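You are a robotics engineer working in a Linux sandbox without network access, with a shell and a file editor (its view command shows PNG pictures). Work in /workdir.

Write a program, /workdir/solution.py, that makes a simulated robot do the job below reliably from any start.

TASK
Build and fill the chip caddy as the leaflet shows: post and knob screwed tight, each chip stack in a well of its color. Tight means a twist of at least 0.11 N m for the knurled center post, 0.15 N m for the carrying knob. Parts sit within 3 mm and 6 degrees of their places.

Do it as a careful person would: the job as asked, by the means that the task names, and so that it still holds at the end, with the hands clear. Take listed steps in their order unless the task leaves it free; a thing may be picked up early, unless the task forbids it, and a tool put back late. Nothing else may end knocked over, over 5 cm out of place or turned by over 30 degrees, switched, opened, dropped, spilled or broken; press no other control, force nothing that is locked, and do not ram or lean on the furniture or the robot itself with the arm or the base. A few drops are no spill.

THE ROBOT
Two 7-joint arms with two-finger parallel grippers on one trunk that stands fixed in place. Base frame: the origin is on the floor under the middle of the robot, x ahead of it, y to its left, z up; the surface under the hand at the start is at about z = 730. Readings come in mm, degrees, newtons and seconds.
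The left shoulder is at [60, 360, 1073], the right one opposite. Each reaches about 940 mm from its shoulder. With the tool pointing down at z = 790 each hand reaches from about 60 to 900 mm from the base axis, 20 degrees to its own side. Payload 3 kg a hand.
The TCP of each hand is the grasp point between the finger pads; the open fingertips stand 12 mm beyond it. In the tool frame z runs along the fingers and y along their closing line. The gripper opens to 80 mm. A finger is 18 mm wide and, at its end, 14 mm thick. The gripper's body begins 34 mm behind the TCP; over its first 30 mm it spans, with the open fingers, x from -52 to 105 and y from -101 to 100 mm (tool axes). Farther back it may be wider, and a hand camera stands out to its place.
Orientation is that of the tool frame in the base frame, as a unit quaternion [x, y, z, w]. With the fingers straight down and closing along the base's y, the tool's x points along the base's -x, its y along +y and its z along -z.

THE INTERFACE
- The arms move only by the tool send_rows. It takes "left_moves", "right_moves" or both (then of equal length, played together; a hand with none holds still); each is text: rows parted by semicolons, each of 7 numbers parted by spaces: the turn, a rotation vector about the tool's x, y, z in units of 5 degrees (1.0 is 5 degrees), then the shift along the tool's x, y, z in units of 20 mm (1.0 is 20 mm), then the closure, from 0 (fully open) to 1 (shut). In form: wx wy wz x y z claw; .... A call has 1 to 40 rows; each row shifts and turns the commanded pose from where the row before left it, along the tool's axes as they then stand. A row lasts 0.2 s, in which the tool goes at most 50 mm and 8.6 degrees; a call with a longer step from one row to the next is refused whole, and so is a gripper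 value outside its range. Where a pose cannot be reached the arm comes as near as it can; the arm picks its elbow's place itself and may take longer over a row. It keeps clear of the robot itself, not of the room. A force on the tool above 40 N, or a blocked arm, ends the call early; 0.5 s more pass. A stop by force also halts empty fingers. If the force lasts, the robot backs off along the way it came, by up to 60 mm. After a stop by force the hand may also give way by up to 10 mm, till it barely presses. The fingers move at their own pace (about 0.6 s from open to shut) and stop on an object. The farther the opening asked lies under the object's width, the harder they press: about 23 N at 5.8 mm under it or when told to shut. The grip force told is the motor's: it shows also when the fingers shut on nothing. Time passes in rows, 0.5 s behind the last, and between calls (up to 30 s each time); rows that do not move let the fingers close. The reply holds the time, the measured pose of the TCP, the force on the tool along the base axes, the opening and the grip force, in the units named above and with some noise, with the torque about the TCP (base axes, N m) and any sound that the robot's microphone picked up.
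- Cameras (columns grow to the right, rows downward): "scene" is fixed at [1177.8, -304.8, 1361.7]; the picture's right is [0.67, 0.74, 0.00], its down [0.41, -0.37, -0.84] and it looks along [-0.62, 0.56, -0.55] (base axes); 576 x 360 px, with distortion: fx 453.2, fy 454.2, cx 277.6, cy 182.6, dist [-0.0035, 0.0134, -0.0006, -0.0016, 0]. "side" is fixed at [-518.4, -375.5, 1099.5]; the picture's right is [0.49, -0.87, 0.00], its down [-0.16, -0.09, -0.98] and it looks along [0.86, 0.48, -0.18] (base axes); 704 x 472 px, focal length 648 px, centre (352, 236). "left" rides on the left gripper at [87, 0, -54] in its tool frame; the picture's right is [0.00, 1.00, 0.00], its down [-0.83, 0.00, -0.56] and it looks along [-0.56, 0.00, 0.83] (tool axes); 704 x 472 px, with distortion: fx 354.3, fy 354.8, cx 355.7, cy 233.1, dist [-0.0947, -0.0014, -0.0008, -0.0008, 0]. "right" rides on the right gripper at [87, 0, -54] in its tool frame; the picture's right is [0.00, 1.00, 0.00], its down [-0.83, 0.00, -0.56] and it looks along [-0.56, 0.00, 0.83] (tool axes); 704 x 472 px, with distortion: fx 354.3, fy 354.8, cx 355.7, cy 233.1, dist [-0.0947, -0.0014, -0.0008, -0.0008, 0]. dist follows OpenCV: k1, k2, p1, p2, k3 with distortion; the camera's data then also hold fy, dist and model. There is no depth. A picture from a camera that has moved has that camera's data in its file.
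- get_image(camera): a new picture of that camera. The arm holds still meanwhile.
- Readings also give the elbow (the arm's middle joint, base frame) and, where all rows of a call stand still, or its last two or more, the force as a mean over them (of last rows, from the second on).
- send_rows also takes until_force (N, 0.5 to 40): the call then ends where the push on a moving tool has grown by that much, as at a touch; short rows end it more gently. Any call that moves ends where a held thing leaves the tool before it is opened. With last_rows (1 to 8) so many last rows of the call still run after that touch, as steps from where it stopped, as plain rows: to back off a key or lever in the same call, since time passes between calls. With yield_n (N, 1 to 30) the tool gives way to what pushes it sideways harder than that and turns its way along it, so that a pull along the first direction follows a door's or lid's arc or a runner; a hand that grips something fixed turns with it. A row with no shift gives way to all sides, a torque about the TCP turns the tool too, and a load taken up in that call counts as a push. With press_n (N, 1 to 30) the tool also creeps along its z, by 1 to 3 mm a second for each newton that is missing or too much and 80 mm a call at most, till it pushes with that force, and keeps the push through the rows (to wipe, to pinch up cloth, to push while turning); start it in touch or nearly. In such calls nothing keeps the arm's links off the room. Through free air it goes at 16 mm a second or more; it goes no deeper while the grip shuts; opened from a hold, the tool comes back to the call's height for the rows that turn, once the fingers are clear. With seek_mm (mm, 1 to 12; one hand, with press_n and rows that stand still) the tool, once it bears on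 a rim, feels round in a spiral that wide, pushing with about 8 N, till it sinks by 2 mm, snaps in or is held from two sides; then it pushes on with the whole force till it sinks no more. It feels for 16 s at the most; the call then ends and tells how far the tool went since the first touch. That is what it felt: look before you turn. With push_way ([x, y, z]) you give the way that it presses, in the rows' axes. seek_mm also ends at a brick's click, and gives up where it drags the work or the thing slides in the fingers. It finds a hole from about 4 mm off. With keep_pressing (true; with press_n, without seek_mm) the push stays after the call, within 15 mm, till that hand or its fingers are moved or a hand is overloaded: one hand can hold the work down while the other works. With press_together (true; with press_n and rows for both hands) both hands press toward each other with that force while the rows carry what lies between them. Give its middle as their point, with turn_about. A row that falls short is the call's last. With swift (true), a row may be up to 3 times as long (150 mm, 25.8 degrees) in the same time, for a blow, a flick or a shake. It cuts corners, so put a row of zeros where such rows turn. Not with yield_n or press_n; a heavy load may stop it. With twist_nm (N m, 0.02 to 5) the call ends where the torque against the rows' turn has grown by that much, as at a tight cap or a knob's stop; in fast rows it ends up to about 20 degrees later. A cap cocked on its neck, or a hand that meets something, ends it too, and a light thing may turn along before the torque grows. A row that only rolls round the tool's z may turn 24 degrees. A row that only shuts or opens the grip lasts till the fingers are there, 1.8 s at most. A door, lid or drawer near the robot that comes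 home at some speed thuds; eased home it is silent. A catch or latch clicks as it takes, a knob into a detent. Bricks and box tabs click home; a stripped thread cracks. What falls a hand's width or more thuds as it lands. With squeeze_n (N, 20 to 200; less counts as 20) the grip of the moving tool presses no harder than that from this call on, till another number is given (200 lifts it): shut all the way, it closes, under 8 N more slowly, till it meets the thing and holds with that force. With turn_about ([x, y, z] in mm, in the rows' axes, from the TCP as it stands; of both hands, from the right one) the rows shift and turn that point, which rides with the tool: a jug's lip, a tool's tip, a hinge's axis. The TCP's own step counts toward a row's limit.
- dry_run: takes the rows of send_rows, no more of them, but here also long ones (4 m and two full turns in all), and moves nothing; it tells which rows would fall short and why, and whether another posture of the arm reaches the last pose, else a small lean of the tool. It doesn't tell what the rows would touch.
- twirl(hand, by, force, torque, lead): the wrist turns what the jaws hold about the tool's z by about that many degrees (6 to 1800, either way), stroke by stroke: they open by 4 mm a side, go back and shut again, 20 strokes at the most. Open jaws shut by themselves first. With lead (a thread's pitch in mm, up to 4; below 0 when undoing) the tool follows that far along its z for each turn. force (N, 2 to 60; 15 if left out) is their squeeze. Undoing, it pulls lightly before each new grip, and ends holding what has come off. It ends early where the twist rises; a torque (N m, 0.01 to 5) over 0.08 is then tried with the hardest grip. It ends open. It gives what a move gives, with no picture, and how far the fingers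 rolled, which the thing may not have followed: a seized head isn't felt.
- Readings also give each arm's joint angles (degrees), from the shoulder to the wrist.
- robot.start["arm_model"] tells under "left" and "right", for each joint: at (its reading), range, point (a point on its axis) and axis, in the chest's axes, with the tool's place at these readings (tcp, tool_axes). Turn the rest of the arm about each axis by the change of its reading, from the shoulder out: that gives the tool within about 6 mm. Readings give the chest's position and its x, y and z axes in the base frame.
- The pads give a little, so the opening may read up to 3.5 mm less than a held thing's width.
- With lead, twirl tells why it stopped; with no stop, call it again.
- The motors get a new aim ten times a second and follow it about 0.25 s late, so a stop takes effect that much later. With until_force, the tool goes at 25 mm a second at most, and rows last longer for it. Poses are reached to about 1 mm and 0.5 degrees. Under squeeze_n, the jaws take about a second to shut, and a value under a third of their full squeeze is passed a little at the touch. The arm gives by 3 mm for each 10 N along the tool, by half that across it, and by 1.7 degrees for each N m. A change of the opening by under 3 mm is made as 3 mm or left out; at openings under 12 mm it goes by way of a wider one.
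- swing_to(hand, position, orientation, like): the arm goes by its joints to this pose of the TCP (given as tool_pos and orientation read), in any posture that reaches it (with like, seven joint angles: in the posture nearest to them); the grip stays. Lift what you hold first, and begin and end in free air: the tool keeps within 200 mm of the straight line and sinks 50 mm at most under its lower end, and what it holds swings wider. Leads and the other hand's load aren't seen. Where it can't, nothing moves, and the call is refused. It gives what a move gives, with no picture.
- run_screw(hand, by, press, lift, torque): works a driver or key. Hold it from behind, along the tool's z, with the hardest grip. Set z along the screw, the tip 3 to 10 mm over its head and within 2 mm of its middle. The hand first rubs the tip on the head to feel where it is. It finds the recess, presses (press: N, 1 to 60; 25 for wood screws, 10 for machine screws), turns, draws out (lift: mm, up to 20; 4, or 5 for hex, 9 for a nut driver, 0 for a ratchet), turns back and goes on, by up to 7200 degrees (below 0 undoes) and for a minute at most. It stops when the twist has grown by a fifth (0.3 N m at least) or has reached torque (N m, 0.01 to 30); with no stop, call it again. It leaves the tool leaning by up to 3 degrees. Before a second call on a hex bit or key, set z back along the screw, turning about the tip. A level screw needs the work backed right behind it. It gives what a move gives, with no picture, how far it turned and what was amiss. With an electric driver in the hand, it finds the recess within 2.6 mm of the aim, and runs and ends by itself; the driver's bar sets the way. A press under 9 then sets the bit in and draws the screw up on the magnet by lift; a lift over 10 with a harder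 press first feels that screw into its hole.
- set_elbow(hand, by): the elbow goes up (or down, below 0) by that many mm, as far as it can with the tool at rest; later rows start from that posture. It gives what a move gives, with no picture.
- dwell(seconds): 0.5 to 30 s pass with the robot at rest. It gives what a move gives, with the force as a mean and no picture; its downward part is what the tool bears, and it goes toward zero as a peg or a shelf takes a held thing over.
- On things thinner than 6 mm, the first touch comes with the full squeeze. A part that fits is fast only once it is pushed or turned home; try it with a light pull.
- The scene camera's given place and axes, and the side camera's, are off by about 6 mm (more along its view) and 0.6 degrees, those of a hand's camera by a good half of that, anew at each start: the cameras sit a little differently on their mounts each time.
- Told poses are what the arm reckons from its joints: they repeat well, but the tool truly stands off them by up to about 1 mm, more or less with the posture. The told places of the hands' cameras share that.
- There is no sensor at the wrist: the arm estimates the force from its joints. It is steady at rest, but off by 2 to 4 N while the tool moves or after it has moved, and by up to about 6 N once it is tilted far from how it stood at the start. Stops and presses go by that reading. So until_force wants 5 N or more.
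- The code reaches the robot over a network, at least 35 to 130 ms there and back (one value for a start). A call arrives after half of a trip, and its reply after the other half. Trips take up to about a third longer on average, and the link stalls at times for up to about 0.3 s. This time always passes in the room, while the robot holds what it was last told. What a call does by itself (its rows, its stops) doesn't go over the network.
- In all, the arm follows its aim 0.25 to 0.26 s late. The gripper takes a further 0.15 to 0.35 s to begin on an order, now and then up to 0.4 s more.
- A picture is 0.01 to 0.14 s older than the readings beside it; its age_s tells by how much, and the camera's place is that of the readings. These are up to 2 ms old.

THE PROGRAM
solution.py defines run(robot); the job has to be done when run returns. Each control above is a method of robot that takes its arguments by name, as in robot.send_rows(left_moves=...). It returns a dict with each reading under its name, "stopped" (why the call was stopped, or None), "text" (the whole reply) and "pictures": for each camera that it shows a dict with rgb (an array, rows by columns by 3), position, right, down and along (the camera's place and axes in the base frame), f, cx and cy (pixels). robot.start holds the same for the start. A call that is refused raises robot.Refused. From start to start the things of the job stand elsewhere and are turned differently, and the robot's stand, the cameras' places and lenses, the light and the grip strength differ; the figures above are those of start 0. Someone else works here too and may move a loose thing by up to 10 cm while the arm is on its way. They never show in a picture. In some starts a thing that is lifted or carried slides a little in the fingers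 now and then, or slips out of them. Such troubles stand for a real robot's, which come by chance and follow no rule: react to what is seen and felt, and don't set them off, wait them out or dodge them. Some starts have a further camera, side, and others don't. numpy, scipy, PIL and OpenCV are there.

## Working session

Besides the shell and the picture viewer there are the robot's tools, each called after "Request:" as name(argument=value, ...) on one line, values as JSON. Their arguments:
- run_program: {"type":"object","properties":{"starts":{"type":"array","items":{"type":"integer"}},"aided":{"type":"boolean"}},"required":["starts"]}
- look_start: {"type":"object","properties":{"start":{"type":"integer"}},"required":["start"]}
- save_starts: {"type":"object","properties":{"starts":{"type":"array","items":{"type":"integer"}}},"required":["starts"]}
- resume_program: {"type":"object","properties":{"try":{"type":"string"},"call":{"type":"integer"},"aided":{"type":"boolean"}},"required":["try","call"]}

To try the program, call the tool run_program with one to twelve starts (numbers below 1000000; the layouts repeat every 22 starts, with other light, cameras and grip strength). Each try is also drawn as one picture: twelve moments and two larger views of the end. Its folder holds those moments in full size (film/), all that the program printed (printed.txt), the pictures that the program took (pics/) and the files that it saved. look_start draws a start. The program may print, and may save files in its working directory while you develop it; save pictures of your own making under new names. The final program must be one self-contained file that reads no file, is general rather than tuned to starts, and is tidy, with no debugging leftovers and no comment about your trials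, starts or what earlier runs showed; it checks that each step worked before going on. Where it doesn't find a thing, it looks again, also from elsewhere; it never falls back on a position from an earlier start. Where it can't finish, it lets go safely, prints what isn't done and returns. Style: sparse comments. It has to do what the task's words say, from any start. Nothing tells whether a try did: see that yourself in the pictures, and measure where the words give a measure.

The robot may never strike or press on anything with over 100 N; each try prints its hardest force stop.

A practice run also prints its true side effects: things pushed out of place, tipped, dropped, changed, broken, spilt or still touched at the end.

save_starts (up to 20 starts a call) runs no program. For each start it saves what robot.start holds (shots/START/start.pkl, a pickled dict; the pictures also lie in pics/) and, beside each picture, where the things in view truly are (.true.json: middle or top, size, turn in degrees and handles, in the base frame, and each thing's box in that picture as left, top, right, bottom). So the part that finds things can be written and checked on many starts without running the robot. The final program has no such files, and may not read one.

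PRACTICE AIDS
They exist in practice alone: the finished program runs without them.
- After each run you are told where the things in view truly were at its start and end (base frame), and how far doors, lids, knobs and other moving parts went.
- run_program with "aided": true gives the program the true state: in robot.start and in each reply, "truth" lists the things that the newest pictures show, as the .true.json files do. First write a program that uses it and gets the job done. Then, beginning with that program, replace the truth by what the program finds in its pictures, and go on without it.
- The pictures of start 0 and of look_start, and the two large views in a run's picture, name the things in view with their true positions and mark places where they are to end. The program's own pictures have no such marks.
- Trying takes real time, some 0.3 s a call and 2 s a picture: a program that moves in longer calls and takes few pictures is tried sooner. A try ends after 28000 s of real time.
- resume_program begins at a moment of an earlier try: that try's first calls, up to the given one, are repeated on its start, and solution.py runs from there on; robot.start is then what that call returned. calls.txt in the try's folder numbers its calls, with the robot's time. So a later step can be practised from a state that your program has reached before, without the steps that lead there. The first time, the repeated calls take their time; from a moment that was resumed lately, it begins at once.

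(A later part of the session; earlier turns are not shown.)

```bash
cd /workdir; cat src/55_relief.py src/60_plan.py src/62_route.py
```

```text
# ---------------------------------------------------------------- what is in the way

SHEET_HEIGHT = 275


def stereo_points(views, ground):
    """Points of the room on which the pictures of neighbouring views agree, with the view they come from."""
    lens = np.array([[88.0, 0, 96], [0, 88, 62], [0, 0, 1]])
    finer = np.diag([3, 3, 1]) @ lens
    images = []
    for view in views:
        rays = np.c_[grid(range(372), range(576))[:, ::-1], np.ones(372 * 576)] @ np.linalg.inv(finer).T
        light = np.log(view.smooth.mean(2) + 8)
        detail = (cv2.GaussianBlur(light, (0, 0), 1.1) - cv2.GaussianBlur(light, (0, 0), 5)) * view.open
        images.append(sample(detail, view.project(carry(view.place, 100 * rays).reshape(372, 576, 3))))
    pixels = np.c_[grid(range(124), range(192))[:, ::-1], np.ones(124 * 192)]
    points = []
    for k, view in enumerate(views):
        own = images[k][::3, ::3]
        power = cv2.blur(own * own, (5, 5)) + 2e-5
        to_rays = view.place[:3, :3] @ np.linalg.inv(lens)
        drops = -1 / np.linspace(1 / (view.eye[2] - ground + 15), 1 / 90, 230)
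        nearest = np.argsort([np.linalg.norm(other.eye - view.eye) for other in views])[1:4]
        scores = np.zeros((len(nearest), len(drops), *own.shape), np.float32)
        for score, j in zip(scores, nearest):
            for i, drop in enumerate(drops):
                warp = finer @ views[j].place[:3, :3].T @ (np.eye(3) + np.outer(view.eye - views[j].eye, UP) / drop)
                other = cv2.warpPerspective(images[j], warp @ to_rays, own.shape[::-1],
                                            flags=cv2.INTER_LINEAR | cv2.WARP_INVERSE_MAP)
                score[i] = cv2.blur(own * other, (5, 5)) / np.sqrt(power * (cv2.blur(other * other, (5, 5)) + 2e-5))
        agreed = (scores.sum(0) - scores.min(0)) / 2
        rays = pixels @ to_rays.T
        found = view.eye + rays * (drops[agreed.argmax(0).ravel()] / np.minimum(rays[:, 2], -0.01))[:, None]
        points.append(found[agreed.max(0).ravel() > 0.72])
    return points


class Terrain:
    """Height maps of the ground and of the things on it that are no parts of the caddy."""

    CELL = 2.0
    CORNER = np.array([0.0, -700.0])
    SIZE = (620, 750)

    def __init__(self, views, ground, parts):
        self.xs, self.ys = (corner + self.CELL * np.arange(size) for corner, size in zip(self.CORNER, self.SIZE))
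        (mat,), (mat_views,) = share_of(views, plane(self.xs, self.ys, ground + MAT), ["mat"], parts)
        (table,), (table_views,) = share_of(views, plane(self.xs, self.ys, ground), ["table"], parts)
        patches = cv2.morphologyEx(((mat > 0.5) & (mat_views > 2.5)).astype(np.uint8), cv2.MORPH_OPEN, disc(2))
        patches = cv2.morphologyEx(patches, cv2.MORPH_CLOSE, disc(6))
        largest = max(cv2.findContours(patches, cv2.RETR_EXTERNAL, cv2.CHAIN_APPROX_NONE)[0], key=cv2.contourArea)
        corners = np.rint(cv2.boxPoints(cv2.minAreaRect(largest))).astype(np.int32)
        on_mat = cv2.fillConvexPoly(np.zeros(self.SIZE, np.uint8), corners, 1)
        self.level = (ground + MAT * on_mat).astype(np.float32)

        # Low things show as ground that is not bare; what the parts hide counts as bare.
        bare, seen = np.where(on_mat, mat, table), np.where(on_mat, mat_views, table_views)
        rim = cv2.morphologyEx(on_mat, cv2.MORPH_GRADIENT, disc(2)) > 0
        litter = ramp(bare + 0.9 / seen, 0.6, 0.3) * ~rim
        unfit = (litter > 0.5) | rim | ((on_mat == 0) & (table < 0.4))

        # The black holders on the mat cannot be mistaken for shadows, so they count for more.
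        (black,), _ = share_of(views, plane(self.xs, self.ys, ground + MAT + 6), ["black"], parts)
        holders = cv2.morphologyEx(litter * on_mat * ramp(black, 0.5, 0.7), cv2.MORPH_OPEN, disc(1))
        self.litter = (3 * litter + 12 * holders).astype(np.float32)
        self.firm = cv2.morphologyEx((on_mat | (table > 0.4)).astype(np.uint8), cv2.MORPH_CLOSE, disc(12)) > 0
        self.room = cv2.distanceTransform((~unfit).astype(np.uint8), cv2.DIST_L2, 5) * self.CELL
        self.fixed = np.maximum(self.level, self.tall_things(views, ground, parts))

        # Beyond the table's far side there may be a wall.
        self.wall = np.percentile(self.ys[np.nonzero((table > 0.5) & (table_views > 1.5))[1]], 99.9)
        self.fixed[np.ix_(self.xs > TABLE[0, 0], self.ys > self.wall + 20)] = ground + 450

    def cells(self, points):
        index = np.clip(np.rint((points[..., :2] - self.CORNER) / self.CELL), 0, np.array(self.SIZE) - 1).astype(int)
        return index[..., 0], index[..., 1]

    def stamp(self, heights, points):
        np.maximum.at(heights, self.cells(points), points[:, 2])

    def tall_things(self, views, ground, parts):
        clouds = stereo_points([view for view in views if view.eye[2] > ground + 330], ground)
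        clouds = [cloud[cloud[:, 2] > ground + MAT + 12] for cloud in clouds]
        points = np.concatenate(clouds)
        backing = sum(cKDTree(cloud).query(points, distance_upper_bound=5)[0] < 5 for cloud in clouds)
        points = points[backing >= 3]
        points = points[np.min([part.distance(points) for part in parts], 0) > 18]
        heights = np.zeros(self.SIZE, np.float32)
        self.stamp(heights, points)
        _, labels, sizes, _ = cv2.connectedComponentsWithStats(cv2.dilate((heights > 0).astype(np.uint8), disc(4)))
        heights *= sizes[labels, cv2.CC_STAT_AREA] > 600

        # A sloping sheet, such as the leaflet, goes on down to the table and up beyond what was seen.
        floor = plane(self.xs, self.ys, 1)
        for label in np.flatnonzero(sizes[1:, cv2.CC_STAT_AREA] > 600) + 1:
            own = points[labels[self.cells(points)] == label]
            terms, near = np.c_[own[:, :2], np.ones(len(own))], np.ones(len(own), bool)
            for limit in (40, 20, 12, 8, 6):
                slope = np.linalg.lstsq(terms[near], own[near, 2], rcond=None)[0]
                near = np.abs(terms @ slope - own[:, 2]) < limit
            if near.mean() > 0.5 and 0.7 < np.hypot(*slope[:2]) < 4:
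                across = unit(np.cross(UP, slope))
                low, high = np.percentile(own[near] @ across, (0.2, 99.8))
                sheet = np.minimum(floor @ slope + 2, ground + SHEET_HEIGHT)
                heights = np.maximum(heights, sheet * (np.abs(floor @ across - (low + high) / 2) < (high - low) / 2 + 12))
        return cv2.morphologyEx(heights.astype(np.float32), cv2.MORPH_CLOSE, disc(8))
# ---------------------------------------------------------------- room for the hand

def shell(low, high, step):
    """Points on the faces of a box."""
    points = grid(*[span(a, b, step) for a, b in zip(low, high)])
    return points[((points == low) | (points == high)).any(1)]


# The gripper's body, the box on its back, the camera's bracket and the camera, in the tool frame.
HAND = np.concatenate([shell((-32, -101, -100), (32, 101, -34), 10), shell((-52, -18, -78), (-32, 18, -40), 9),
                       shell((32, -16, -78), (84, 16, -56), 9),
                       carry(pose(turn(Y, -34), (86, 0, -60)), shell((-13, -17, -13), (13, 17, 13), 8))])
HAND = np.concatenate([HAND[(HAND[:, 2] > -80) | (np.abs(HAND[:, 0]) == 32)], grid(span(-32, 32, 4), [0], [-34])])


@lru_cache
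def finger_points(opening):
    sections = np.array(FINGER[::-1], float)
    points = []
    for z in span(*sections[[0, -1], 0], 4):
        half, inner, outer = (np.interp(z, sections[:, 0], column) for column in sections.T[1:])
        ring = grid(span(-half, half, 4.5), span(inner, outer, 4.7) + opening / 2, [z])
        points.append(ring[(np.abs(ring[:, 0]) == half) | np.isin(ring[:, 1], ring[[0, -1], 1]) | (z == FINGER[0][0])])
    return np.concatenate([np.concatenate(points) * (1, side, 1) for side in (1, -1)])


class Room:
    """The terrain with parts on it. Hands and parts come and go straight up and down."""

    def __init__(self, terrain, parts):
        self.terrain = terrain
        heights = terrain.fixed.copy()
        for part in parts:
            terrain.stamp(heights, part.body)
        self.widened = {margin: cv2.dilate(heights, disc(margin / terrain.CELL)) for margin in (2, 6, 10, 16)}
        self.widened[44] = cv2.dilate(heights, np.ones((45, 45)))

    def gap(self, points, margin):
        """How far the lowest of each set of points is above what lies within the margin of them."""
        return np.min(points[..., 2] - self.widened[margin][self.terrain.cells(points)], -1)

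    def admits(self, links, spare=62):
        """Whether the points along each forearm stay clear of the wall, and so far above all else."""
        return (self.gap(links, 44) > spare) & (links[..., 1].max(-1) < self.terrain.wall - 28)

    def crowding(self, tools, opening, own):
        """The cost of how little room the hand has at each pose, beside a part of the given heights."""
        terrain, fingers = self.terrain, finger_points(opening)
        points = carry(tools.astype(np.float32), np.concatenate([fingers, HAND]).astype(np.float32))
        cells, z = np.ravel_multi_index(terrain.cells(points), terrain.SIZE), points[..., 2]
        finger, hand = ({margin: np.min(z[:, which] - self.widened[margin].take(cells[:, which]), 1) for margin in margins}
                        for which, margins in ((np.s_[:len(fingers)], (2, 6, 10)), (np.s_[len(fingers):], (6, 10, 16))))
        cost = (2 * (finger[6] < 0) + 0.6 * (finger[10] < 0) + 1.5 * (hand[10] < 8) + 0.4 * (hand[16] < 14)
                + np.max(terrain.litter.take(cells) * (z < terrain.level.take(cells) + 11), 1))
        return np.where((finger[2] < 0) | (hand[6] < 4) | (np.min(z - own.take(cells), 1) < 1.5), np.inf, cost)
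# ---------------------------------------------------------------- ways through the air

Stop = namedtuple("Stop", "tool joints")


class Router:
    """Finds stops between which the arm's joints can go straight; each attempt tries other ones."""

    def __init__(self, arm, room, ground, attempt):
        self.arm, self.room, self.ground, self.attempt = arm, room, ground, attempt
        self.points = np.concatenate([HAND[::2], finger_points(round(arm.opening))[::3]])
        if arm.load:
            self.points = np.concatenate([self.points, carry(inverse(arm.grasp), arm.load.shape.edges[::3, :3])])

    def is_clear(self, start, end):
        count = int(np.abs(end.joints - start.joints).max() / 1.5) + 2
        tools, links = self.arm.linkage.forward(np.linspace(start.joints, end.joints, count))
        path = tools[:, :3, 3]
        stray = np.linalg.norm(np.cross(path - path[0], unit(path[-1] - path[0] + 0.01)), axis=1).max()
        return (stray < 160 and path[:, 2].min() > min(path[[0, -1], 2]) - 35 and self.room.admits(links).all()
                and self.room.gap(carry(tools, self.points), (16, 16, 10, 6)[self.attempt]).min() > 22 - 4 * self.attempt)

    def above(self, tool, joints):
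        """Stops at and straight above a pose that keep near this posture, the lowest first."""
        stops = []
        for z in np.unique(np.maximum(self.ground + np.array([0, 125, 150, 180, 220, 270, 330]), tool[2, 3])):
            raised = moved(tool, (z - tool[2, 3]) * UP)
            (found,), (cost,) = self.arm.postures(raised[None], self.room, joints, 2)
            if not np.isfinite(cost) or np.abs(found - joints).max() > 60:
                break
            joints = found
            stops.append(Stop(raised, joints))
        high = [stop for stop in stops if stop.tool[2, 3] > self.ground + 124 + 50 * self.attempt]
        return high or stops[-1:] or [Stop(tool, joints)]

    def waypoints(self, stop):
        """A few stops in open air that have a clear way to this one, the nearest first."""
        random = np.random.default_rng(self.attempt)
        places = random.uniform((330, 0, self.ground + 200), (640, 1.1, self.ground + 420), (120, 3))
        tools = pose(turn(UP, random.uniform(0, 360, 120)) @ DOWN, places * (1, self.arm.linkage.shoulder[1], 1))
        joints, cost = self.arm.postures(tools, self.room, stop.joints, 8)
        stops = (Stop(tools[k], joints[k]) for k in np.argsort(cost) if np.isfinite(cost[k]))
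        return list(itertools.islice((other for other in stops if self.is_clear(stop, other)), 8))

    def detours(self, start, end):
        """Routes by way of one or two stops in open air, the shortest first."""
        firsts, lasts = self.waypoints(start), self.waypoints(end)
        routes = ([[start, stop, end] for stop in firsts + lasts]
                  + [[start, first, last, end] for first in firsts for last in lasts])
        yield from sorted(routes, key=lambda stops: sum(np.abs(a.joints - b.joints).max() + 20
                                                        for a, b in zip(stops, stops[1:])))

    def route(self, goal, joints):
        starts, ends = self.above(self.arm.pose, self.arm.joints), self.above(goal, joints)
        pairs = [[starts[min(k, len(starts) - 1)], ends[min(k, len(ends) - 1)]] for k in range(max(len(starts), len(ends)))]
        routes = itertools.chain(pairs if self.attempt < 2 else (), self.detours(*pairs[:3][-1]), self.detours(*pairs[-1]))
        return next((route for route in routes if all(map(self.is_clear, route, route[1:]))), None)
```

```bash
cd /workdir; cat src/65_moves.py
```

```text
# ---------------------------------------------------------------- planning

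GAPE, RELEASE = 10, 6  # how much wider than a part the fingers are before they take it, and after they let go
HOVER = 70  # from how far above a part the hand looks at it

# For each shape: the heights at which the pads may hold it, how far past its axis they may reach instead of all the
# way, the height of its balance point, and a cost per mm from there.
GRIPS = {STACK: ((42, 54, 64, 70, 76), (8,), 41.5, 0.03), DECK: ((45, 58, 68, 75, 80), (7.5,), 44.5, 0.015),
         PILLAR: ((25, 30, 34, 37), (6, 4.5), 25.5, 0), POST: ((12, 18, 25, 29, 33.8, 47, 58), (10, 8, 4.5), 20, 0.04),
         KNOB: ((27, 51, 53.5), (9, 5), 35, 0), PLATE: ((16.5,), (), 3, 0)}

# Ways to hold a part: the tool's poses in its frame, the widths held, how much wider the fingers come, and the costs.
Grasps = namedtuple("Grasps", "poses widths gapes costs")


def one_grasp(place, width):
    return Grasps(place[None], np.array([width]), np.array([GAPE]), np.zeros(1))


@lru_cache
def grasps_of(shape, fine):
    heights, bites, balance, weight = GRIPS[shape]
    flat = shape is DECK
    leans = (12, 25, 38, 45, 52, 58, 64, 70, 76, 82, 90, 100, 115, 135) if fine else (15, 30, 45, 60, 75, 90)
    leans = [0] if shape is PLATE else [0, *leans, *np.negative(leans)]
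    sides = (0, 90) if flat else range(0, 180, 15) if shape is PLATE else (0,)
    found = []
    for side, lean, height in itertools.product(sides, leans, heights):
        sine, cosine = np.abs([np.sin(np.radians(lean)), np.cos(np.radians(lean))])
        solid = next(solid for solid in shape.solids if solid[2] < height < solid[3])
        width = 2 * solid[5 if flat and side == 0 else 4]
        axis = np.outer(np.arange(solid[2], solid[3], 0.25), UP)
        deepest = PAD * (sine + cosine)
        for bite in [deepest] + [bite for bite in bites if bite < deepest - 1 and abs(lean) > 35]:
            pads = pose(turn(Y, lean) @ DOWN, ((deepest - bite) * np.sign(lean), 0, height))
            tool = pose(turn(UP, side)) @ pads @ pose(p=-PAD_MIDDLE * UP)
            touching = 0.25 * np.sum(np.abs(carry(inverse(pads), axis)).max(1) < PAD)
            if touching > 8 and shape.distance(carry(tool, np.r_[HAND, finger_points(width + 2)])).min() > 0.5:
                cost = (4 * ramp(touching, 16, 8) ** 2 + (flat and side == 0) + weight * abs(height - balance) * (0.2 + sine)
                        + (bite < deepest) * (3 * ramp(bite, 11, 6) ** 2 + 3 * ramp(bite, 6, 4.5)))
                found += [(tool, width, GAPE, cost), (tool, width, GAPE / 2, cost + 4)][:1 + (fine and abs(lean) > 70)]
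    return Grasps(*map(np.array, zip(*found)))


class Access:
    """For each grasp of a part at a place, the best tool pose and posture of each arm, and their cost."""

    def __init__(self, part, room, arms, picking, grasps, step=7.5, whim=None, among=True):
        self.part, self.grasps = part, grasps
        frame, spins = part.place, np.arange(0.0, 360, 180 if part.shape in (DECK, PLATE) else step)
        if len(spins) > 2:
            frame = pose(along(frame[:3, 2]), frame[:3, 3])
        frames = frame @ pose(turn(UP, spins))
        if picking and part.reversible:
            frames = np.concatenate([frames, frames @ part.shape.reversal])
        tools = frames[None] @ grasps.poses[:, None]
        tilt = angle(tools[..., :3, 2], -UP)
        roll = np.abs(angle(tools[..., :3, 1], UP) - 90)
        cost = np.where((tilt < 92) & (roll < 24) & np.reshape(among, (-1, 1)),
                        (0.5 if picking else 1) * (tilt / 45) ** 2 + roll / 8, np.inf)
        if whim:
            cost += whim(cost.shape)
        own = np.zeros(room.terrain.SIZE, np.float32)
        if picking:
            room.terrain.stamp(own, part.body)
        openings = grasps.widths + (grasps.gapes if picking else RELEASE)
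        for opening in np.unique(openings):
            chosen = np.argwhere(np.isfinite(cost) & (openings == opening)[:, None])
            for some in np.array_split(chosen, len(chosen) // 300 + 1):
                cost[tuple(some.T)] += room.crowding(tools[tuple(some.T)], opening, own)

        # Poses that differ by only a few mm share one look at the arm's posture.
        chosen = np.isfinite(cost)
        keys = np.c_[tools[chosen][:, :3, :2].reshape(-1, 6) * 50, tools[chosen][:, :3, 3] / 12].round()
        _, first, alike = np.unique(keys, axis=0, return_index=True, return_inverse=True)
        distinct, self.ways = tools[chosen][first], {}
        for arm in arms:
            joints, total = np.zeros(cost.shape + (7,)), cost.copy()
            found, strain = arm.postures(distinct, room, step=10)

            # Close to the shoulder the hand may be unable to rise.
            cramped = np.flatnonzero(np.isfinite(strain) & ((found[:, 3] > 135) | (found[:, 5] < 0)))
            higher, risen = arm.postures(moved(distinct[cramped], (HOVER + 20) * UP), room, found[cramped], 10)
            drift = np.abs(higher - found[cramped]).max(1)
            strain[cramped] += np.where(np.isfinite(risen) & (drift < 50), 1.5 * ramp(drift, 20, 50), np.inf)
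            joints[chosen] = found[alike]
            total[chosen] += strain[alike] + 0.35 * (arm.side == "right")
            best = np.arange(len(cost)), total.argmin(1)
            self.ways[arm] = total[best], tools[best], joints[best]
        self.costs = np.min([way[0] for way in self.ways.values()], 0) + grasps.costs
        self.cost = self.costs.min()


class Transfer:
    """The best way to take a part from one place and put it at another with one arm."""

    def __init__(self, source, target):
        self.part, self.target, self.cost = source.part, target.part, np.inf
        poses, widths, gapes, costs = source.grasps
        for arm, (picking, picks, pick_joints) in source.ways.items():
            putting, puts, put_joints = target.ways[arm]
            total = picking + putting + costs
            k = total.argmin()
            if total[k] < self.cost:
                self.cost, self.arm, self.grasp, self.width, self.gape = total[k], arm, poses[k], widths[k], gapes[k]
                self.pick, self.pick_joints, self.put, self.put_joints = picks[k], pick_joints[k], puts[k], put_joints[k]


def cheapest(transfers):
    return min(transfers, key=lambda transfer: transfer.cost, default=None)


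class Planner:
    """Chooses the next move: a part to its seat, or to a spot where it is easier to take, or out of the way."""

    EASY, DETOUR, HARD = 7.0, 3.0, 19.0

    def __init__(self, terrain, parts, arms, setbacks):
        self.terrain, self.parts, self.arms, self.breadth = terrain, parts, arms, 4
        self.room = lru_cache(4)(lambda *gone: Room(terrain, [part for part in parts if part not in gone]))
        random = np.random.default_rng(setbacks)
        self.whim = (lambda shape: random.random(shape) * min(setbacks, 4)) if setbacks else None

    def access(self, part, picking, fine, gone, among=True):
        return Access(part, self.room(*gone), self.arms, picking, grasps_of(part.shape, fine),
                      7.5 if fine and (picking or part.seat is not None) else 15, self.whim, among)

    def source(self, part, fine, *gone):
        return self.access(part, True, fine, (part, *gone))

    def shift(self, source, rest, fine):
        """The cheapest transfer to a free spot."""
        transfer = Transfer(source, self.access(rest, False, fine, (source.part,), np.isfinite(source.costs)))
        transfer.cost += self.risk(rest)
        return transfer

    def risk(self, rest):
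        """The cost of the chance that a part topples, or rolls off the table."""
        if rest.shape is DECK or rest.tilt < 45:
            return 1.5 * (rest.shape is PILLAR)
        way = rest.centre + np.outer(np.arange(-70, 71, 7), unit(np.cross(rest.place[:3, 2], UP)))
        return 1 + 4 * np.any(~self.terrain.firm[self.terrain.cells(way)])

    def spots(self, part, spared):
        """Points of bare ground within easy reach, with as much space around them as there is."""
        terrain = self.terrain
        points = grid(*(np.arange(*ends, 12.0) for ends in TABLE.T), [0])
        points[:, 2] = terrain.level[terrain.cells(points)]
        tall = cv2.distanceTransform((terrain.fixed < terrain.level + 40).astype(np.uint8), cv2.DIST_L2, 5)
        space = tall[terrain.cells(points)] * terrain.CELL - 30
        for other in self.parts:
            if other is not part:
                radius = np.hypot(*(other.body - other.centre)[:, :2].T).max() + (90 if other is spared else 0)
                space = np.minimum(space, np.hypot(*(points - other.centre)[:, :2].T) - radius)
        reach = np.min([np.hypot(*(points - arm.linkage.shoulder)[:, :2].T) + 60 * (arm.side == "right")
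                        for arm in self.arms], 0)
        bare = terrain.room[terrain.cells(points)] - part.shape.radius
        merit = (np.minimum(space, 90) + np.minimum(bare, 30) - ((reach - 520) / 35) ** 2
                 + 20 * (points[:, 2] > points[:, 2].min()))
        merit[(bare < 8) | (space < part.shape.radius + 25) | (reach > 780)] = -np.inf
        while np.isfinite(merit.max()):
            spot = points[merit.argmax()]
            merit[np.linalg.norm(points - spot, axis=1) < 60] = -np.inf
            yield spot

    def rests(self, part, lying, spared=None):
        """The part as it would stand, or lie, at a few free spots."""
        headings = range(0, 180 if part.reversible else 360, 45) if lying or part.shape is DECK else (0,)
        for spot, heading in itertools.product(itertools.islice(self.spots(part, spared), self.breadth), headings):
            rest = Part(part.name, pose(turn(UP, heading) @ turn(X, lying * (80 if part.shape is KNOB else 90))))
            rest.place = moved(rest.place, spot - (*rest.centre[:2], rest.lowest))
            under = self.terrain.cells(rest.body)
            if np.ptp(self.terrain.level[under]) < 1 and self.terrain.room[under].min() > 5:
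                yield rest

    def placing(self, arm, targets):
        """For the part as the arm holds it: the first of the targets that it can go to, the tool's pose and joints."""
        part, self.breadth = arm.load, 8
        standing, lying = (self.rests(part, lying) for lying in (False, True))
        for target in itertools.chain(targets, standing, sorted(lying, key=self.risk), [Part(part.name, arm.origin)]):
            (cost,), (tool,), (joints,) = Access(target, self.room(part), [arm], False,
                                                 one_grasp(arm.grasp, arm.opening)).ways[arm]
            if np.isfinite(cost):
                return target, tool, joints
        raise Trouble(f"there is no place to put the {part.name}")

    def aside(self, source, fine, spared=None):
        """The cheapest transfer of a part to any free spot."""
        for lying in (False, True) if np.isfinite(source.cost) else ():
            best = cheapest(self.shift(source, rest, fine) for rest in self.rests(source.part, lying, spared))
            if best and np.isfinite(best.cost):
                return best
        return None

    def detour(self, source, targets, fine, limit):
        """The first move of the cheapest way to a seat by way of free spots, and the cost of the whole way."""
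        part, best, stands = source.part, None, []
        for rest in self.rests(part, False):
            plain = self.source(rest, False, part)
            onward = min(Transfer(plain, target(False)).cost for target in targets) + self.risk(rest) + self.DETOUR
            if onward + source.cost < limit:
                stands.append((self.access(rest, False, fine, (part,)), onward))
        for stand, onward in stands:
            first = Transfer(source, stand)
            if first.cost + onward < limit:
                best, limit = first, first.cost + onward
        ends = stands + [(target(fine), 0) for target in targets]
        for rest in self.rests(part, True) if fine and part.tilt > 45 and ends else ():
            if source.cost + self.risk(rest) + 2 * self.DETOUR < limit:
                first = self.shift(source, rest, fine)
                if first.cost + 2 * self.DETOUR < limit:
                    again = self.source(rest, fine, part)
                    cost = first.cost + self.DETOUR + min(Transfer(again, end).cost + onward for end, onward in ends)
                    if cost < limit:
                        best, limit = first, cost
        return best, limit

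    def clearing(self, part, depth=2):
        """A transfer that takes one of the part's neighbours out of the hand's way."""
        near = sorted((other for other in self.parts if other is not part and other.shape.size < 100
                       and other.seat is None and np.linalg.norm(other.centre - part.centre) < 190),
                      key=lambda other: -np.linalg.norm(other.centre - part.centre))
        limit = self.source(part, True, *near).cost + 3
        if not np.isfinite(limit):
            return None
        for other in near:
            rest = [gone for gone in near if gone is not other]
            if self.source(part, True, *rest).cost < limit:
                near = rest
        for fine in (False, True):
            best = cheapest(filter(None, (self.aside(self.source(other, fine), fine, part) for other in near)))
            if best:
                return best
        return cheapest(filter(None, (self.clearing(other, depth - 1) for other in near if depth)))

    def next_move(self, parts, seats):
        """The next transfer toward filling the seats with the parts."""
        best, least = None, np.inf
        gone = parts if len(parts) == 1 else ()
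        targets = [lru_cache(partial(self.access, seat, False, gone=gone)) for seat in seats]
        for fine in (False, True):
            sources = [self.source(part, fine) for part in parts]
            table = [[Transfer(source, target(fine)) if source.part.name == seat.name else None
                      for seat, target in zip(seats, targets)] for source in sources]

            # The seats that allow the most grasps are kept for the parts that are hard to take.
            ease = [8 * np.isfinite([way[0] for way in target(fine).ways.values()]).mean() for target in targets]
            pairs = linear_sum_assignment([[min(t.cost + kept, 28) if t else 99 for t, kept in zip(row, ease)]
                                           for row in table])
            direct = cheapest(filter(None, (table[i][j] for i, j in zip(*pairs))))
            if direct.cost < least:
                best, least = direct, direct.cost
            for source in sorted(sources, key=lambda source: source.cost):
                if least > self.EASY and source.cost + self.DETOUR + 2 < least:
                    own = [target for seat, target in zip(seats, targets) if seat.name == source.part.name]
                    first, least = self.detour(source, own, fine, least)
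                    best = first or best
            if least < self.EASY:
                break
        if least > self.HARD:
            best = cheapest(filter(None, map(self.clearing, parts))) or best
        if least > self.HARD and self.breadth < 14 and (best is None or best.cost > self.HARD):
            self.breadth = 14
            return self.next_move(parts, seats)
        if best is None:
            raise Trouble(f"there is no way to bring the {parts[0].name} to its place")
        return best
```

```bash
cd /workdir; cat src/70_job.py
```

```text
# ---------------------------------------------------------------- the job

def seats_of(name, height, places=((0, 0, 0),)):
    return [(name, pose(p=at + height * UP)) for at in places]


def wells_of(*colours):
    return [(f"{colour} stack", pose(p=at - WELL_DEPTH * UP)) for colour, at in WELLS if colour in colours]


# The steps of the leaflet: the parts of each, with their poses on the base.
STEPS = [seats_of("post", 0), seats_of("pillar", -SOCKET_DEPTH, SOCKETS), seats_of("plate", PLATE_LEVEL),
         seats_of("deck", -POCKET_DEPTH, POCKETS), wells_of("red", "white"), wells_of("blue", "green"),
         seats_of("knob", PLATE_LEVEL + PLATE.high)]

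# The heights above its seat at which a part can catch on a rim, and below what height it has gone in.
ENTRIES = {POST: ([13], 9.5), PILLAR: ([6], 3.2), PLATE: ([32, 8], 3.5), DECK: ([49.5, 8], 3.5),
           STACK: ([50, 9.5], 3.5), KNOB: ([11.3], 9.9)}
SLIDE = 24  # how far a part may have slid down in the fingers unseen

# Where to feel for a hole: first close by, then farther out.
SEARCHES = [np.r_[0.8 * circle(6), 1.6 * circle(8, 15)], np.r_[1.2 * circle(6, 30), 2.1 * circle(10), 3 * circle(14)]]

# For the screwed parts: the twist in N m, with a margin over what counts as tight, the push in N that goes with it,
# how far above their seats they rest on their threads, and at what height and width they are held to be turned.
Screw = namedtuple("Screw", "twist press rise height width")
SCREWS = {POST: Screw(0.16, 10, 6, 36.5, 23.4), KNOB: Screw(0.2, 6, 8, 53.5, 37.4)}

PARKS = {"left": (330, 360, 1290), "right": (380, -450, 1100)}


class Job:
    def __init__(self, robot):
        readings = dict(robot.start)
        self.left, self.right = self.arms = [Arm(robot, side, readings) for side in ("left", "right")]
        self.parts, self.tight, self.bumps = [], [], np.zeros((0, 3))
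        self.terrain = self.ground = None
        self.setbacks = self.surveys = 0

    @property
    def base(self):
        return self.parts[0]

    @property
    def planner(self):
        return Planner(self.terrain, self.parts, self.arms, self.setbacks)

    def vacancies(self, step):
        return [Part(name, self.base.place @ seat, seat) for name, seat in step
                if not any(part.seat is seat for part in self.parts)]

    def slack(self, step):
        """The parts of this step that are on their threads but not yet tight."""
        return [part for part in self.parts for _, seat in step
                if part.seat is seat and part.shape in SCREWS and part not in self.tight]

    # ------------------------------------------------------------ getting about

    def travel(self, arm, goal, joints=None):
        """Brings the hand to a pose in free air: straight up, over everything, and straight down."""
        room = self.terrain and Room(self.terrain, [part for part in self.parts if part is not arm.load])
        if joints is None:
            (joints,), (cost,) = arm.postures(goal[None], room)
            if not np.isfinite(cost):
                raise Trouble(f"the {arm.side} hand cannot reach that pose")
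        if not room and arm.swing(goal, joints):
            return
        step = 14 if arm.load else 24
        for attempt in range(4 if room else 0):
            route = Router(arm, room, self.ground, attempt).route(goal, joints)
            if route:
                if route[0].tool[2, 3] > arm.pose[2, 3] + 2:
                    arm.go(route[0].tool, step=step)
                if all(arm.swing(*stop) for stop in route[1:]):
                    return arm.go(goal, step=step) if route[-1].tool[2, 3] > goal[2, 3] + 1 else None
        raise Refusal(f"there is no clear way for the {arm.side} hand")

    def park(self, arm):
        goal = pose(DOWN, PARKS[arm.side])
        if apart(arm.pose, goal)[0] > 10:
            self.travel(arm, goal)

    def make_room_for(self, arm):
        self.park(self.right if arm is self.left else self.left)

    # ------------------------------------------------------------ looking

    def pictures(self, arm, stations):
        """Pictures from those of the stations (eye, target, heading) that the arm can get to."""
        views = []
        for station in stations:
            try:
                self.travel(arm, arm.aimed(*station))
            except Trouble:
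                continue
            views.append(arm.picture())
        return views

    def glances(self, arm, point, count):
        """Pictures of a point from above, from sides as far apart as the arm allows."""
        outward = unit((point - arm.linkage.shoulder) * (1, 1, 0))
        turns = turn(UP, np.arange(0.0, 360, 30)) @ DOWN
        R = np.concatenate([turn(np.cross(outward, UP), lean) @ turns for lean in (0, 25)])
        tools = pose(R, point - 125 * R[:, :, 2])
        room = Room(self.terrain, self.parts)
        joints, cost = arm.postures(tools, room)
        cost[room.gap(carry(tools, np.concatenate([HAND, finger_points(80)])), 16) < 15] = np.inf
        eyes, views = (tools @ arm.camera)[:, :3, 3], []
        while len(views) < count and np.isfinite(cost.min()):
            k = cost.argmin()
            self.travel(arm, tools[k], joints[k])
            views.append(arm.picture())
            cost += 4 * ramp(np.linalg.norm(eyes - eyes[k], axis=1), 140, 0)
        return views

    def survey(self):
        """Looks over the whole table and brings the places of all parts up to date."""
        left, right = self.arms
        shift = np.array([(0, 0, 0), (25, -30, -25), (-20, -15, -10)][self.surveys % 3])
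        self.surveys += 1
        rows = ((310, (330, 200, 70)), (480, (-20, 100, 220, 340)), (640, (330, 210, 90)))
        self.make_room_for(left)
        left.open_to(80)
        views = self.pictures(left, [(shift + (x, y, 1140), (x + 110, y, 740), X) for x, ys in rows for y in ys]
                              + [(shift + (880, y, 1130), (820, y, 740), -X) for y in (130, 240, 350)])
        self.find_caddy(views)
        centre = self.base.place[:3, 3]
        views += self.pictures(left, [(centre + eye, centre, heading) for eye, heading in (
            ((0, 20, 280), -Y), ((0, 0, 280), X), ((-150, 0, 230), X), ((-40, -150, 230), Y + 0.3 * X))])
        self.calibrate(left, views)

        self.make_room_for(right)
        right.open_to(80)
        more = self.pictures(right, [(centre + eye, centre, heading) for eye, heading in (
            ((-80, -80, 260), X), ((-150, -60, 230), X), ((-40, -170, 230), Y + 0.3 * X))]
            + [(shift + (x, -130, 1080), (x + 110, -50, 740), X) for x in (500, 660)]
            + [(shift + (870, y, 1080), (810, y + 60, 740), -X) for y in (-130, -20)])
        self.calibrate(right, more)
        self.take_stock(views + more)
        self.terrain = Terrain(views + more, self.ground, self.parts)
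        self.terrain.stamp(self.terrain.fixed, self.bumps)

    def find_caddy(self, views):
        """Finds the base, wherever it stands now."""
        if self.parts and self.track_caddy(views, 4):
            return
        level = self.base.place[2, 3] if self.parts else TABLE_HEIGHT + MAT + BASE_HEIGHT
        self.parts = self.parts or [Part("base", np.eye(4), np.eye(4))]
        guide = self.guide
        rough = spot_base(views, level) if guide is self.base else spot_plate(views, level + PLATE_LEVEL)
        if guide.place[:3, 0] @ rough[:3, 0] < 0:
            rough = rough @ pose(turn(UP, 180))
        place, _ = fit(guide.shape, rough, views, [10, 10, 3, 0.01, 0.01, 5], reaches=(8, 5, 3))
        self.set_caddy(place)
        if self.ground and not self.track_caddy(views, 3):
            raise Trouble("the base was not found")

    def calibrate(self, arm, views):
        """Learns from the base's outline how a camera sits on its hand, and from its wells the camera's white."""
        if arm.white is None:
            doubt = 5 if arm is self.left else 1
            place, quality = fit(BASE, self.base.place, views, [doubt, doubt, doubt / 2, 0.01, 0.01, doubt / 3],
                                 reaches=(6, 4, 3, 2, 1.2, 1, 1), arm=arm)
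            if quality < 0.4:
                arm.mount = np.eye(4)
                raise Trouble("the base was not found")
            arm.white = white_of(views, place)
            for view in views:
                view.mask_fingers()
            if arm is self.left:
                self.base.place, self.ground = place, place[2, 3] - BASE_HEIGHT - MAT

    @property
    def guide(self):
        """The part that shows best where the caddy stands."""
        return next((part for part in self.parts if part.shape is PLATE and part.seat is not None), self.base)

    def set_caddy(self, place):
        """Moves the base and all that is on it, so that the guide is at this place."""
        change = place @ np.linalg.inv(self.guide.place)
        for part in self.parts:
            if part.seat is not None:
                part.place = change @ part.place

    def track_caddy(self, views, doubt):
        """Follows small shifts of the caddy; tells whether it was seen."""
        guide = self.guide
        others = [part for part in self.parts if part is not guide and part is not self.base]
        reaches = [r for r in (12, 9, 6, 4, 2.5) if r <= 1.5 * doubt] + [1.5, 1, 1]
        place, guide.quality = fit(guide.shape, guide.place, views, [doubt, doubt, 0.5, 0.01, 0.01, doubt / 1.5],
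                                   others, reaches)
        if guide.quality > 0.4:
            self.set_caddy(place)
        return guide.quality > 0.4

    def is_there(self, part, views, doubt):
        """Fits the part anew, if the views show it near its place."""
        before = part.place
        refine(part, views, self.parts, self.ground, doubt)
        if is_shown(part, views, self.parts):
            return True
        part.place = before
        return False

    def is_seated(self, seat, views):
        """Whether the views show a part of the right kind in this seat."""
        home = self.base.place @ seat.seat
        others = [part for part in self.parts if part.seat is not seat.seat and not part.overlaps(seat)]
        rise = SCREWS[seat.shape].rise if seat.shape in SCREWS and seat not in self.tight else 0
        seat.place, seat.quality = fit(seat.shape, moved(home, 0.7 * rise * UP), views, [1.5, 1.5, 3, 1.5, 1.5, 1.5],
                                       others, (4, 2.5, 1.5, 1, 1))
        off = seat.centre - carry(home, seat.shape.middle[None])[0]
        return (is_shown(seat, views, others) and seat.offset(home)[1] < 5
                and np.hypot(*off[:2]) < 2.6 and off[2] < rise + (5 if seat.shape in (STACK, DECK) else 2.9))

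    def take_stock(self, views):
        """Keeps the parts that are still where they were, and looks for the others."""
        for part in self.parts[1:]:
            if part.seat is None:
                there = not part.dropped and self.is_there(part, views, 3)
            else:
                there = self.guide is not self.base and part.shape in (POST, PILLAR, PLATE) or self.is_seated(part, views)
            if not there:
                self.parts.remove(part)
        for step in STEPS:
            self.parts += [seat for seat in self.vacancies(step) if self.missing(seat.name) and self.is_seated(seat, views)]
            if self.vacancies(step):
                break
        if self.missing("plate"):
            plate = Part("plate", spot_plate(views, self.ground + MAT))
            if self.is_there(plate, views, 4):
                self.parts.append(plate)

        # What is not on the table may have fallen on the plate, or on what stands in it.
        zones = [(TABLE, self.ground)]
        if self.guide is not self.base:
            x, y, z = self.guide.place[:3, 3]
            zones += [(np.add.outer((-150, 150), (x, y)), z + rise) for rise in (-4, 25)]
        for least, (box, ground) in itertools.product((0.56, 0.5, 0.45), zones):
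            names = [name for name in KINDS if self.missing(name) and name != "plate"]
            if names:
                finder = Finder(views, box, ground, self.parts, names)
                for name in names:
                    finder.find(name, self.missing(name), least)
        for part in self.parts:
            if part.seat is None:
                refine(part, views, self.parts, self.ground, 1.5)

    def missing(self, name):
        return KINDS[name][2] - sum(part.name == name for part in self.parts)

    def check_surroundings(self, view):
        """Makes sure that the loose parts which the view shows well have not been moved."""
        for part in self.parts:
            if (part.seat is None and part is not view.arm.load and np.linalg.norm(part.centre - view.eye) < 320
                    and sightings(part, [view], self.parts)[0] > 0.7 and colouring(part, [view], self.parts) < 0.15
                    and fit(part.shape, part.place, [view], [1.5] * 6, set(self.parts) - {part})[1] < 0.5):
                raise Trouble(f"the {part.name} is no longer where it was")

    def track_load(self, view, proof=1.0):
        """Finds how the held part sits between the fingers."""
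        arm, part = view.arm, view.arm.load
        part.place = view.tool @ inverse(arm.grasp)
        refine_held(part, view, [other for other in self.parts if other is not part], proof)
        arm.grasp = inverse(part.place) @ view.tool

    # ------------------------------------------------------------ handling

    def reach_for(self, arm, part, tool, joints, opening):
        """Puts the open fingers around a part; tells the tool's pose there, or None if the part has shifted."""
        self.make_room_for(arm)
        self.travel(arm, moved(tool, HOVER * UP), joints)
        arm.open_to(80)
        view, before = arm.picture(), part.place
        if not self.is_there(part, [view], 2.5) and not self.is_there(part, self.glances(arm, part.centre, 3), 5):
            raise Trouble(f"the {part.name} is no longer where it was")
        self.check_surroundings(view)
        if np.any(part.offset(before) > (5, 7)):
            return None
        tool = part.place @ inverse(before) @ tool
        if np.any(apart(arm.pose, view.tool) > 3):
            self.travel(arm, moved(tool, HOVER * UP), joints)
        arm.claw = 1 - opening / 80
        arm.go(moved(tool, HOVER * UP))
        arm.open_to(opening)
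        if arm.feel(moved(tool, -UP), 3.5) > 3.5:
            tips = carry(arm.pose, finger_points(opening))
            self.bumps = np.r_[self.bumps, tips[tips[:, 2] < min(tips[:, 2].min() + 2, self.ground + 25)]]
            raise Trouble(f"the hand met something on its way to the {part.name}")
        return tool

    def take(self, transfer):
        """Picks up the part; tells whether it did."""
        arm, part = transfer.arm, transfer.part
        tool = self.reach_for(arm, part, transfer.pick, transfer.pick_joints, transfer.width + transfer.gape)
        if tool is None:
            return False
        arm.open_to(0)
        if abs(arm.opening - transfer.width) > 4:
            arm.open_to(transfer.width + transfer.gape)
            self.parts.remove(part)
            raise Trouble(f"the fingers did not get hold of the {part.name}")
        arm.load, arm.grasp, arm.origin = part, transfer.grasp @ inverse(tool) @ arm.pose, part.place
        arm.rise(35, 10)
        self.track_load(arm.picture())
        return True

    def tool_for(self, arm, target):
        """The tool's pose, near its present one, that has the held part at the target."""
        now, goal = arm.pose @ inverse(arm.grasp), target.place
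        spin = angle_about(goal[:3, 2], goal[:3, 0], now[:3, 0])
        return goal @ pose(turn(UP, 180 * round(spin / 180) if target.shape in (DECK, PLATE) else spin)) @ arm.grasp

    def put(self, arm, target, tool=None, joints=None):
        """Puts the held part in a seat or on a free spot, or, if it now sits too badly for that, on another spot."""
        part = arm.load
        tries = 0
        for _ in range(4):
            if tool is None:
                target, tool, joints = self.planner.placing(arm, [target] if target else [])
            seated = target.seat is not None
            self.travel(arm, moved(tool, (seated * ENTRIES[part.shape][0][0] + SLIDE) * UP), joints)
            view, planned = arm.picture(), tool
            self.track_load(view, 0.25 if tries else 1.0)
            if seated:
                if not self.track_caddy([view], 1.5) and not self.track_caddy([view], 8):
                    raise Trouble("the caddy is no longer where it was")
                target.place = self.base.place @ target.seat
            self.check_surroundings(view)
            tool = self.tool_for(arm, target)
            if np.any(apart(tool, planned) > (7, 5)):
                tool = None
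            elif self.insert(arm, tool, tries) if seated else arm.touch_down(tool, SLIDE, 3) < SLIDE - 2:
                arm.open_to(arm.opening + RELEASE)
                arm.rise(HOVER, 15)
                arm.open_to(80)
                return self.confirm(arm, part, target)
            elif tries:
                break
            else:
                tries += 1
        raise Trouble(f"the {part.name} did not go into its place")

    def insert(self, arm, tool, tries):
        """Lowers the held part into its seat; on a rim, tries a little to each side. Tells whether it went in."""
        rims, inside = ENTRIES[arm.load.shape]
        top, unsure = rims[0], tries > 0 or arm.load.shape in SCREWS
        height = SLIDE if unsure else arm.touch_down(tool, top + SLIDE, inside)
        if unsure or height > inside and np.abs(np.subtract(rims, height)).min() > 2:
            # The rim beside the hole tells how far the part has slid along its axis.
            beside = moved(tool, 6 * unit(tool[:3, 1] * (1, 1, 0)))
            tool = moved(tool, (arm.touch_down(beside, top + min(height + 3, SLIDE), 0) - top) * UP)
            height = arm.touch_down(tool, top + 3, inside)
        for offset in SEARCHES[tries]:
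            if height > inside:
                height = arm.touch_down(moved(tool, offset), height + 2, inside, height)
        if height > inside:
            arm.rise(top + SLIDE - height)
        return height <= inside

    def confirm(self, arm, part, target):
        """Makes sure that a part that was let go is where it should be."""
        part.seat = target.seat
        for look in (lambda: [arm.picture()], lambda: self.glances(arm, part.centre, 3)):
            views = look()
            if target.seat is None:
                if self.is_there(part, views, 4):
                    return
            elif self.track_caddy(views, 2) and self.is_seated(part, views):
                return
        raise Trouble(f"the {part.name} did not stay where it was put")

    def tighten(self, part):
        """Screws down a part that sits on its thread."""
        least, press, _, height, width = SCREWS[part.shape]
        grasps = one_grasp(pose(DOWN, (0, 0, height + PAD_MIDDLE)), width)
        room = Room(self.terrain, [other for other in self.parts if other is not part])
        ways = Access(part, room, self.arms, True, grasps).ways
        arm = min(ways, key=lambda arm: ways[arm][0][0])
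        (cost,), (tool,), (joints,) = ways[arm]
        if not np.isfinite(cost):
            raise Trouble(f"there is no room to turn the {part.name}")
        tool = self.reach_for(arm, part, tool, joints, width + GAPE)
        if tool is None:
            return
        tool = pose(along(-UP, tool[:3, 0]), tool[:3, 3])
        if part.shape is POST:
            # The palm has to clear the post's shaft, or it would turn the post back between strokes.
            arm.feel(moved(tool, -11 * UP), 0)
            tool[2, 3] = arm.pose[2, 3] + 2.5
        twist = arm.screw(tool, (self.base.place @ part.seat)[2, 3] + height + PAD_MIDDLE - 2, least, press)
        arm.rise(HOVER, 15)
        arm.open_to(80)
        if twist < least:
            raise Trouble(f"the {part.name} did not get tight")
        self.tight.append(part)
        views = self.glances(arm, part.centre, 3)
        if not (self.track_caddy(views, 6) and self.is_seated(part, views)):
            self.tight.remove(part)
            raise Trouble(f"the {part.name} is not down on its seat")
        print(f"The {part.name} is tight at {twist:.2f} N m.")

    # ------------------------------------------------------------ the steps

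    def advance(self, step):
        """Makes one move toward finishing a step."""
        seats = self.vacancies(step)
        if not seats:
            return self.tighten(self.slack(step)[0])
        parts = [part for part in self.parts if part.seat is None and any(part.name == seat.name for seat in seats)]
        if not parts:
            raise Trouble(f"the {seats[0].name} was not found")
        transfer = self.planner.next_move(parts, seats)
        if self.take(transfer):
            self.put(transfer.arm, transfer.target, transfer.put, transfer.put_joints)

    def withdraw(self, arm):
        """Puts down what the hand holds, lets go, and lifts the hand clear."""
        with suppress(Trouble):
            if arm.load:
                self.put(arm, None)
        with suppress(Trouble):
            if arm.load:
                arm.feel(moved(arm.pose, (self.ground - arm.pose[2, 3]) * UP), 0)
        with suppress(Trouble):
            if arm.pose[2, 3] < TABLE_HEIGHT + 200:
                arm.open_to(min(arm.opening + RELEASE, 80))
                arm.move(moved(arm.pose, min(TABLE_HEIGHT + 200 - arm.pose[2, 3], 90) * UP), 15)
            arm.open_to(80)

    def unfinished(self):
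        return [step for step in STEPS if not self.parts or self.vacancies(step) or self.slack(step)]

    def build(self):
        """Works through the steps; after a setback it looks over the table anew."""
        informed, moves, in_a_row = self.terrain is not None, 0, 0
        while self.setbacks < 14 and in_a_row < 5 and moves < 70:
            try:
                if not informed:
                    self.survey()
                    informed = True
                if not self.unfinished():
                    return
                moves += 1
                self.advance(self.unfinished()[0])
                in_a_row = 0
            except (Trouble, ValueError) as trouble:
                print(f"Setback: {trouble}.")
                informed &= isinstance(trouble, Refusal) and not in_a_row
                in_a_row += 1
                self.setbacks += 1
                for arm in self.arms:
                    self.withdraw(arm)

    def finish(self):
        self.build()
        for arm in self.arms:
            with suppress(Trouble):
                self.park(arm)
        for step in self.unfinished():
            print("Not done:", ", ".join(name for name, _ in step))


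def run(robot):
    Job(robot).finish()
```

```bash
cd /workdir; cat dev/look.py; cat dev/mont.py; ls dev; ls runs/036_start92/pics | grep png | tr '\n' ' ' | cut -c1-3000
```

```text
"""look.py RUN n1 n2 ... : pictures of these calls with the fits made on them"""
from load import *
from lib import *
run=sys.argv[1]; args=sys.argv[2:]; zoom='z' in args; ns=[int(a) for a in args if a!='z']
vs,_=load(run,mounts=True,only=ns); fits=[json.loads(l) for l in open(rundir(run)+'/fits.jsonl')]
meta={m['n']:m for m in map(json.loads,open(rundir(run)+'/views.jsonl'))}
ims=[]
for v in vs:
    v.arm.mount=np.array(meta[v.n]['mount'])
    fs=[f for f in fits if v.n in f['views'] and len(f['views'])<6]
    it=[(KINDS[f['name']][0],np.array(f['place'])) for f in fs]
    if zoom:
        it.sort(key=lambda x:x[0].size); ims.append(crop(v,*it[0],470,it[1:],mm=it[0][0].size*1.5))
    else: ims.append(overlay(v,it,col=(0,255,255)))
save(tile(ims,min(len(ims),3 if zoom else 2)))
import sys,glob
from PIL import Image, ImageDraw
def mont(files,out,s=1.0,cols=2,crop=None):
    ims=[Image.open(f).convert('RGB') for f in files]
    if crop: ims=[im.crop(crop) for im in ims]
    w,h=int(max(i.width for i in ims)*s),int(max(i.height for i in ims)*s)
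    W=Image.new('RGB',(w*cols,h*((len(ims)+cols-1)//cols)))
    for i,(im,f) in enumerate(zip(ims,files)):
        im=im.resize((int(im.width*s),int(im.height*s)),Image.LANCZOS); ImageDraw.Draw(im).text((4,4),f.split('/')[-1],fill=(255,255,0))
        W.paste(im,((i%cols)*w,(i//cols)*h))
    W.save(out)
if __name__=='__main__':
    run=glob.glob('/workdir/runs/%s*'%sys.argv[1])[0]; s=float(sys.argv[2]); cols=int(sys.argv[3])
    fs=[]
    for n in sys.argv[4:]: fs+=sorted(glob.glob(run+'/'+(n if '/' in n else 'pics/'+n)+'*.png'))
    mont(fs,'/workdir/v/m.png',s,cols)
__pycache__
build.py
calib.pkl
devtools.py
ed.py
false.pkl
found22.pkl
found23.pkl
found24.pkl
found25.pkl
found26.pkl
found27.pkl
found28.pkl
found29.pkl
found30.pkl
found31.pkl
found32.pkl
found33.pkl
found34.pkl
found35.pkl
found36.pkl
found37.pkl
found38.pkl
found39.pkl
found40.pkl
found41.pkl
found42.pkl
found43.pkl
full.sh
lg.sh
lib.py
load.py
look.py
m1.py
m2.py
m2lib.py
m3.py
meas.py
mont.py
res.sh
resume_t.py
t_008.py
t_base.py
t_c.py
t_case.py
t_case2.py
t_cls.py
t_col.py
t_dbg.py
t_f2.py
t_false.py
t_find.py
t_flip.py
t_h2.py
t_held.py
t_hit.py
t_ik.py
t_list.py
t_lit.py
t_one.py
t_pad.py
t_pl.py
t_plan.py
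t_refind.py
t_route.py
t_show.py
t_slip.py
t_sur.py
t_sweep.py
t_ter.py
t_trav.py
t_why.py
ter22.pkl
ter23.pkl
ter24.pkl
ter25.pkl
ter26.pkl
ter27.pkl
ter28.pkl
ter29.pkl
ter30.pkl
ter31.pkl
ter32.pkl
ter33.pkl
ter34.pkl
ter35.pkl
ter36.pkl
ter37.pkl
ter38.pkl
ter39.pkl
ter40.pkl
ter41.pkl
ter42.pkl
ter43.pkl
x0.py
000_left.png 000_right.png 000_scene.png 000_side.png 003_left.png 005_left.png 008_left.png 010_left.png 012_left.png 015_left.png 017_left.png 019_left.png 022_left.png 024_left.png 027_left.png 029_left.png 031_left.png 034_left.png 036_left.png 038_left.png 041_left.png 045_right.png 047_right.png 049_right.png 052_right.png 054_right.png 057_right.png 059_right.png 064_left.png 071_left.png 076_left.png 083_left.png 085_left.png 088_left.png 090_left.png 092_left.png 094_left.png 096_left.png 099_left.png 101_left.png 103_left.png 106_left.png 108_left.png 110_left.png 113_left.png 115_left.png 117_left.png 121_right.png 123_right.png 125_right.png 127_right.png 129_right.png 132_right.png 134_right.png 139_left.png 145_left.png 149_left.png 157_left.png 160_left.png 165_left.png 170_left.png 174_left.png 176_left.png 178_left.png 180_left.png 182_left.png 184_left.png 186_left.png 188_left.png 191_left.png 193_left.png 195_left.png 197_left.png 199_left.png 201_left.png 204_left.png 206_left.png 208_left.png 211_right.png 213_right.png 215_right.png 218_right.png 220_right.png 222_right.png 224_right.png 229_left.png 234_left.png 240_left.png 261_left.png 265_left.png 324_left.png 326_left.png 328_left.png 331_left.png 337_left.png 341_left.png 354_left.png 359_left.png 368_left.png 370_left.png 372_left.png 374_left.png 377_left.png 379_left.png 381_left.png 383_left.png 385_left.png 387_left.png 389_left.png 391_left.png 393_left.png 395_left.png 397_left.png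 399_left.png 401_left.png 405_right.png 407_right.png 409_right.png 411_right.png 413_right.png 415_right.png 417_right.png 422_left.png 427_left.png 432_left.png 438_left.png 443_left.png 448_left.png 452_left.png 459_left.png 465_right.png 470_right.png 474_right.png 488_right.png 494_right.png 497_right.png 500_right.png 503_right.png 507_left.png 509_left.png 511_left.png 513_left.png 515_left.png 517_left.png 519_left.png 521_left.png 523_left.png 525_left.png 528_left.png 530_left.png 532_left.png 534_left.png 536_left.png 538_left.png 541_right.png 543_right.png 545_right.png 547_right.png 549_right.png 551_right.png 553_right.png 557_left.png 562_left.png 566_left.png 573_left.png 578_right.png 583_right.png 587_right.png 593_right.png 598_left.png 604_left.png 608_left.png 615_left.png 620_left.png 625_left.png 630_left.png 638_left.png 641_right.png 646_right.png 650_right.png 657_right.png 659_right.png 665_right.png 669_right.png 676_right.png 680_left.png 685_left.png 689_left.png 693_left.png 702_left.png 704_left.png 709_left.png 713_left.png 723_left.png 725_left.png 730_left.png 735_left.png 761_left.png 765_left.png 770_left.png 776_left.png 782_left.png 784_left.png 789_left.png 793_left.png 806_left.png 808_left.png 813_left.png 818_left.png 832_left.png 834_left.png 839_left.png 843_left.png 869_left.png 871_left.png 876_left.png 880_left.png 907_left.png 909_left.png 914_left.png 919_left.png 948_left.png 951_left.png 953_left.png 955_left.png 957_left.png 959_l
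```

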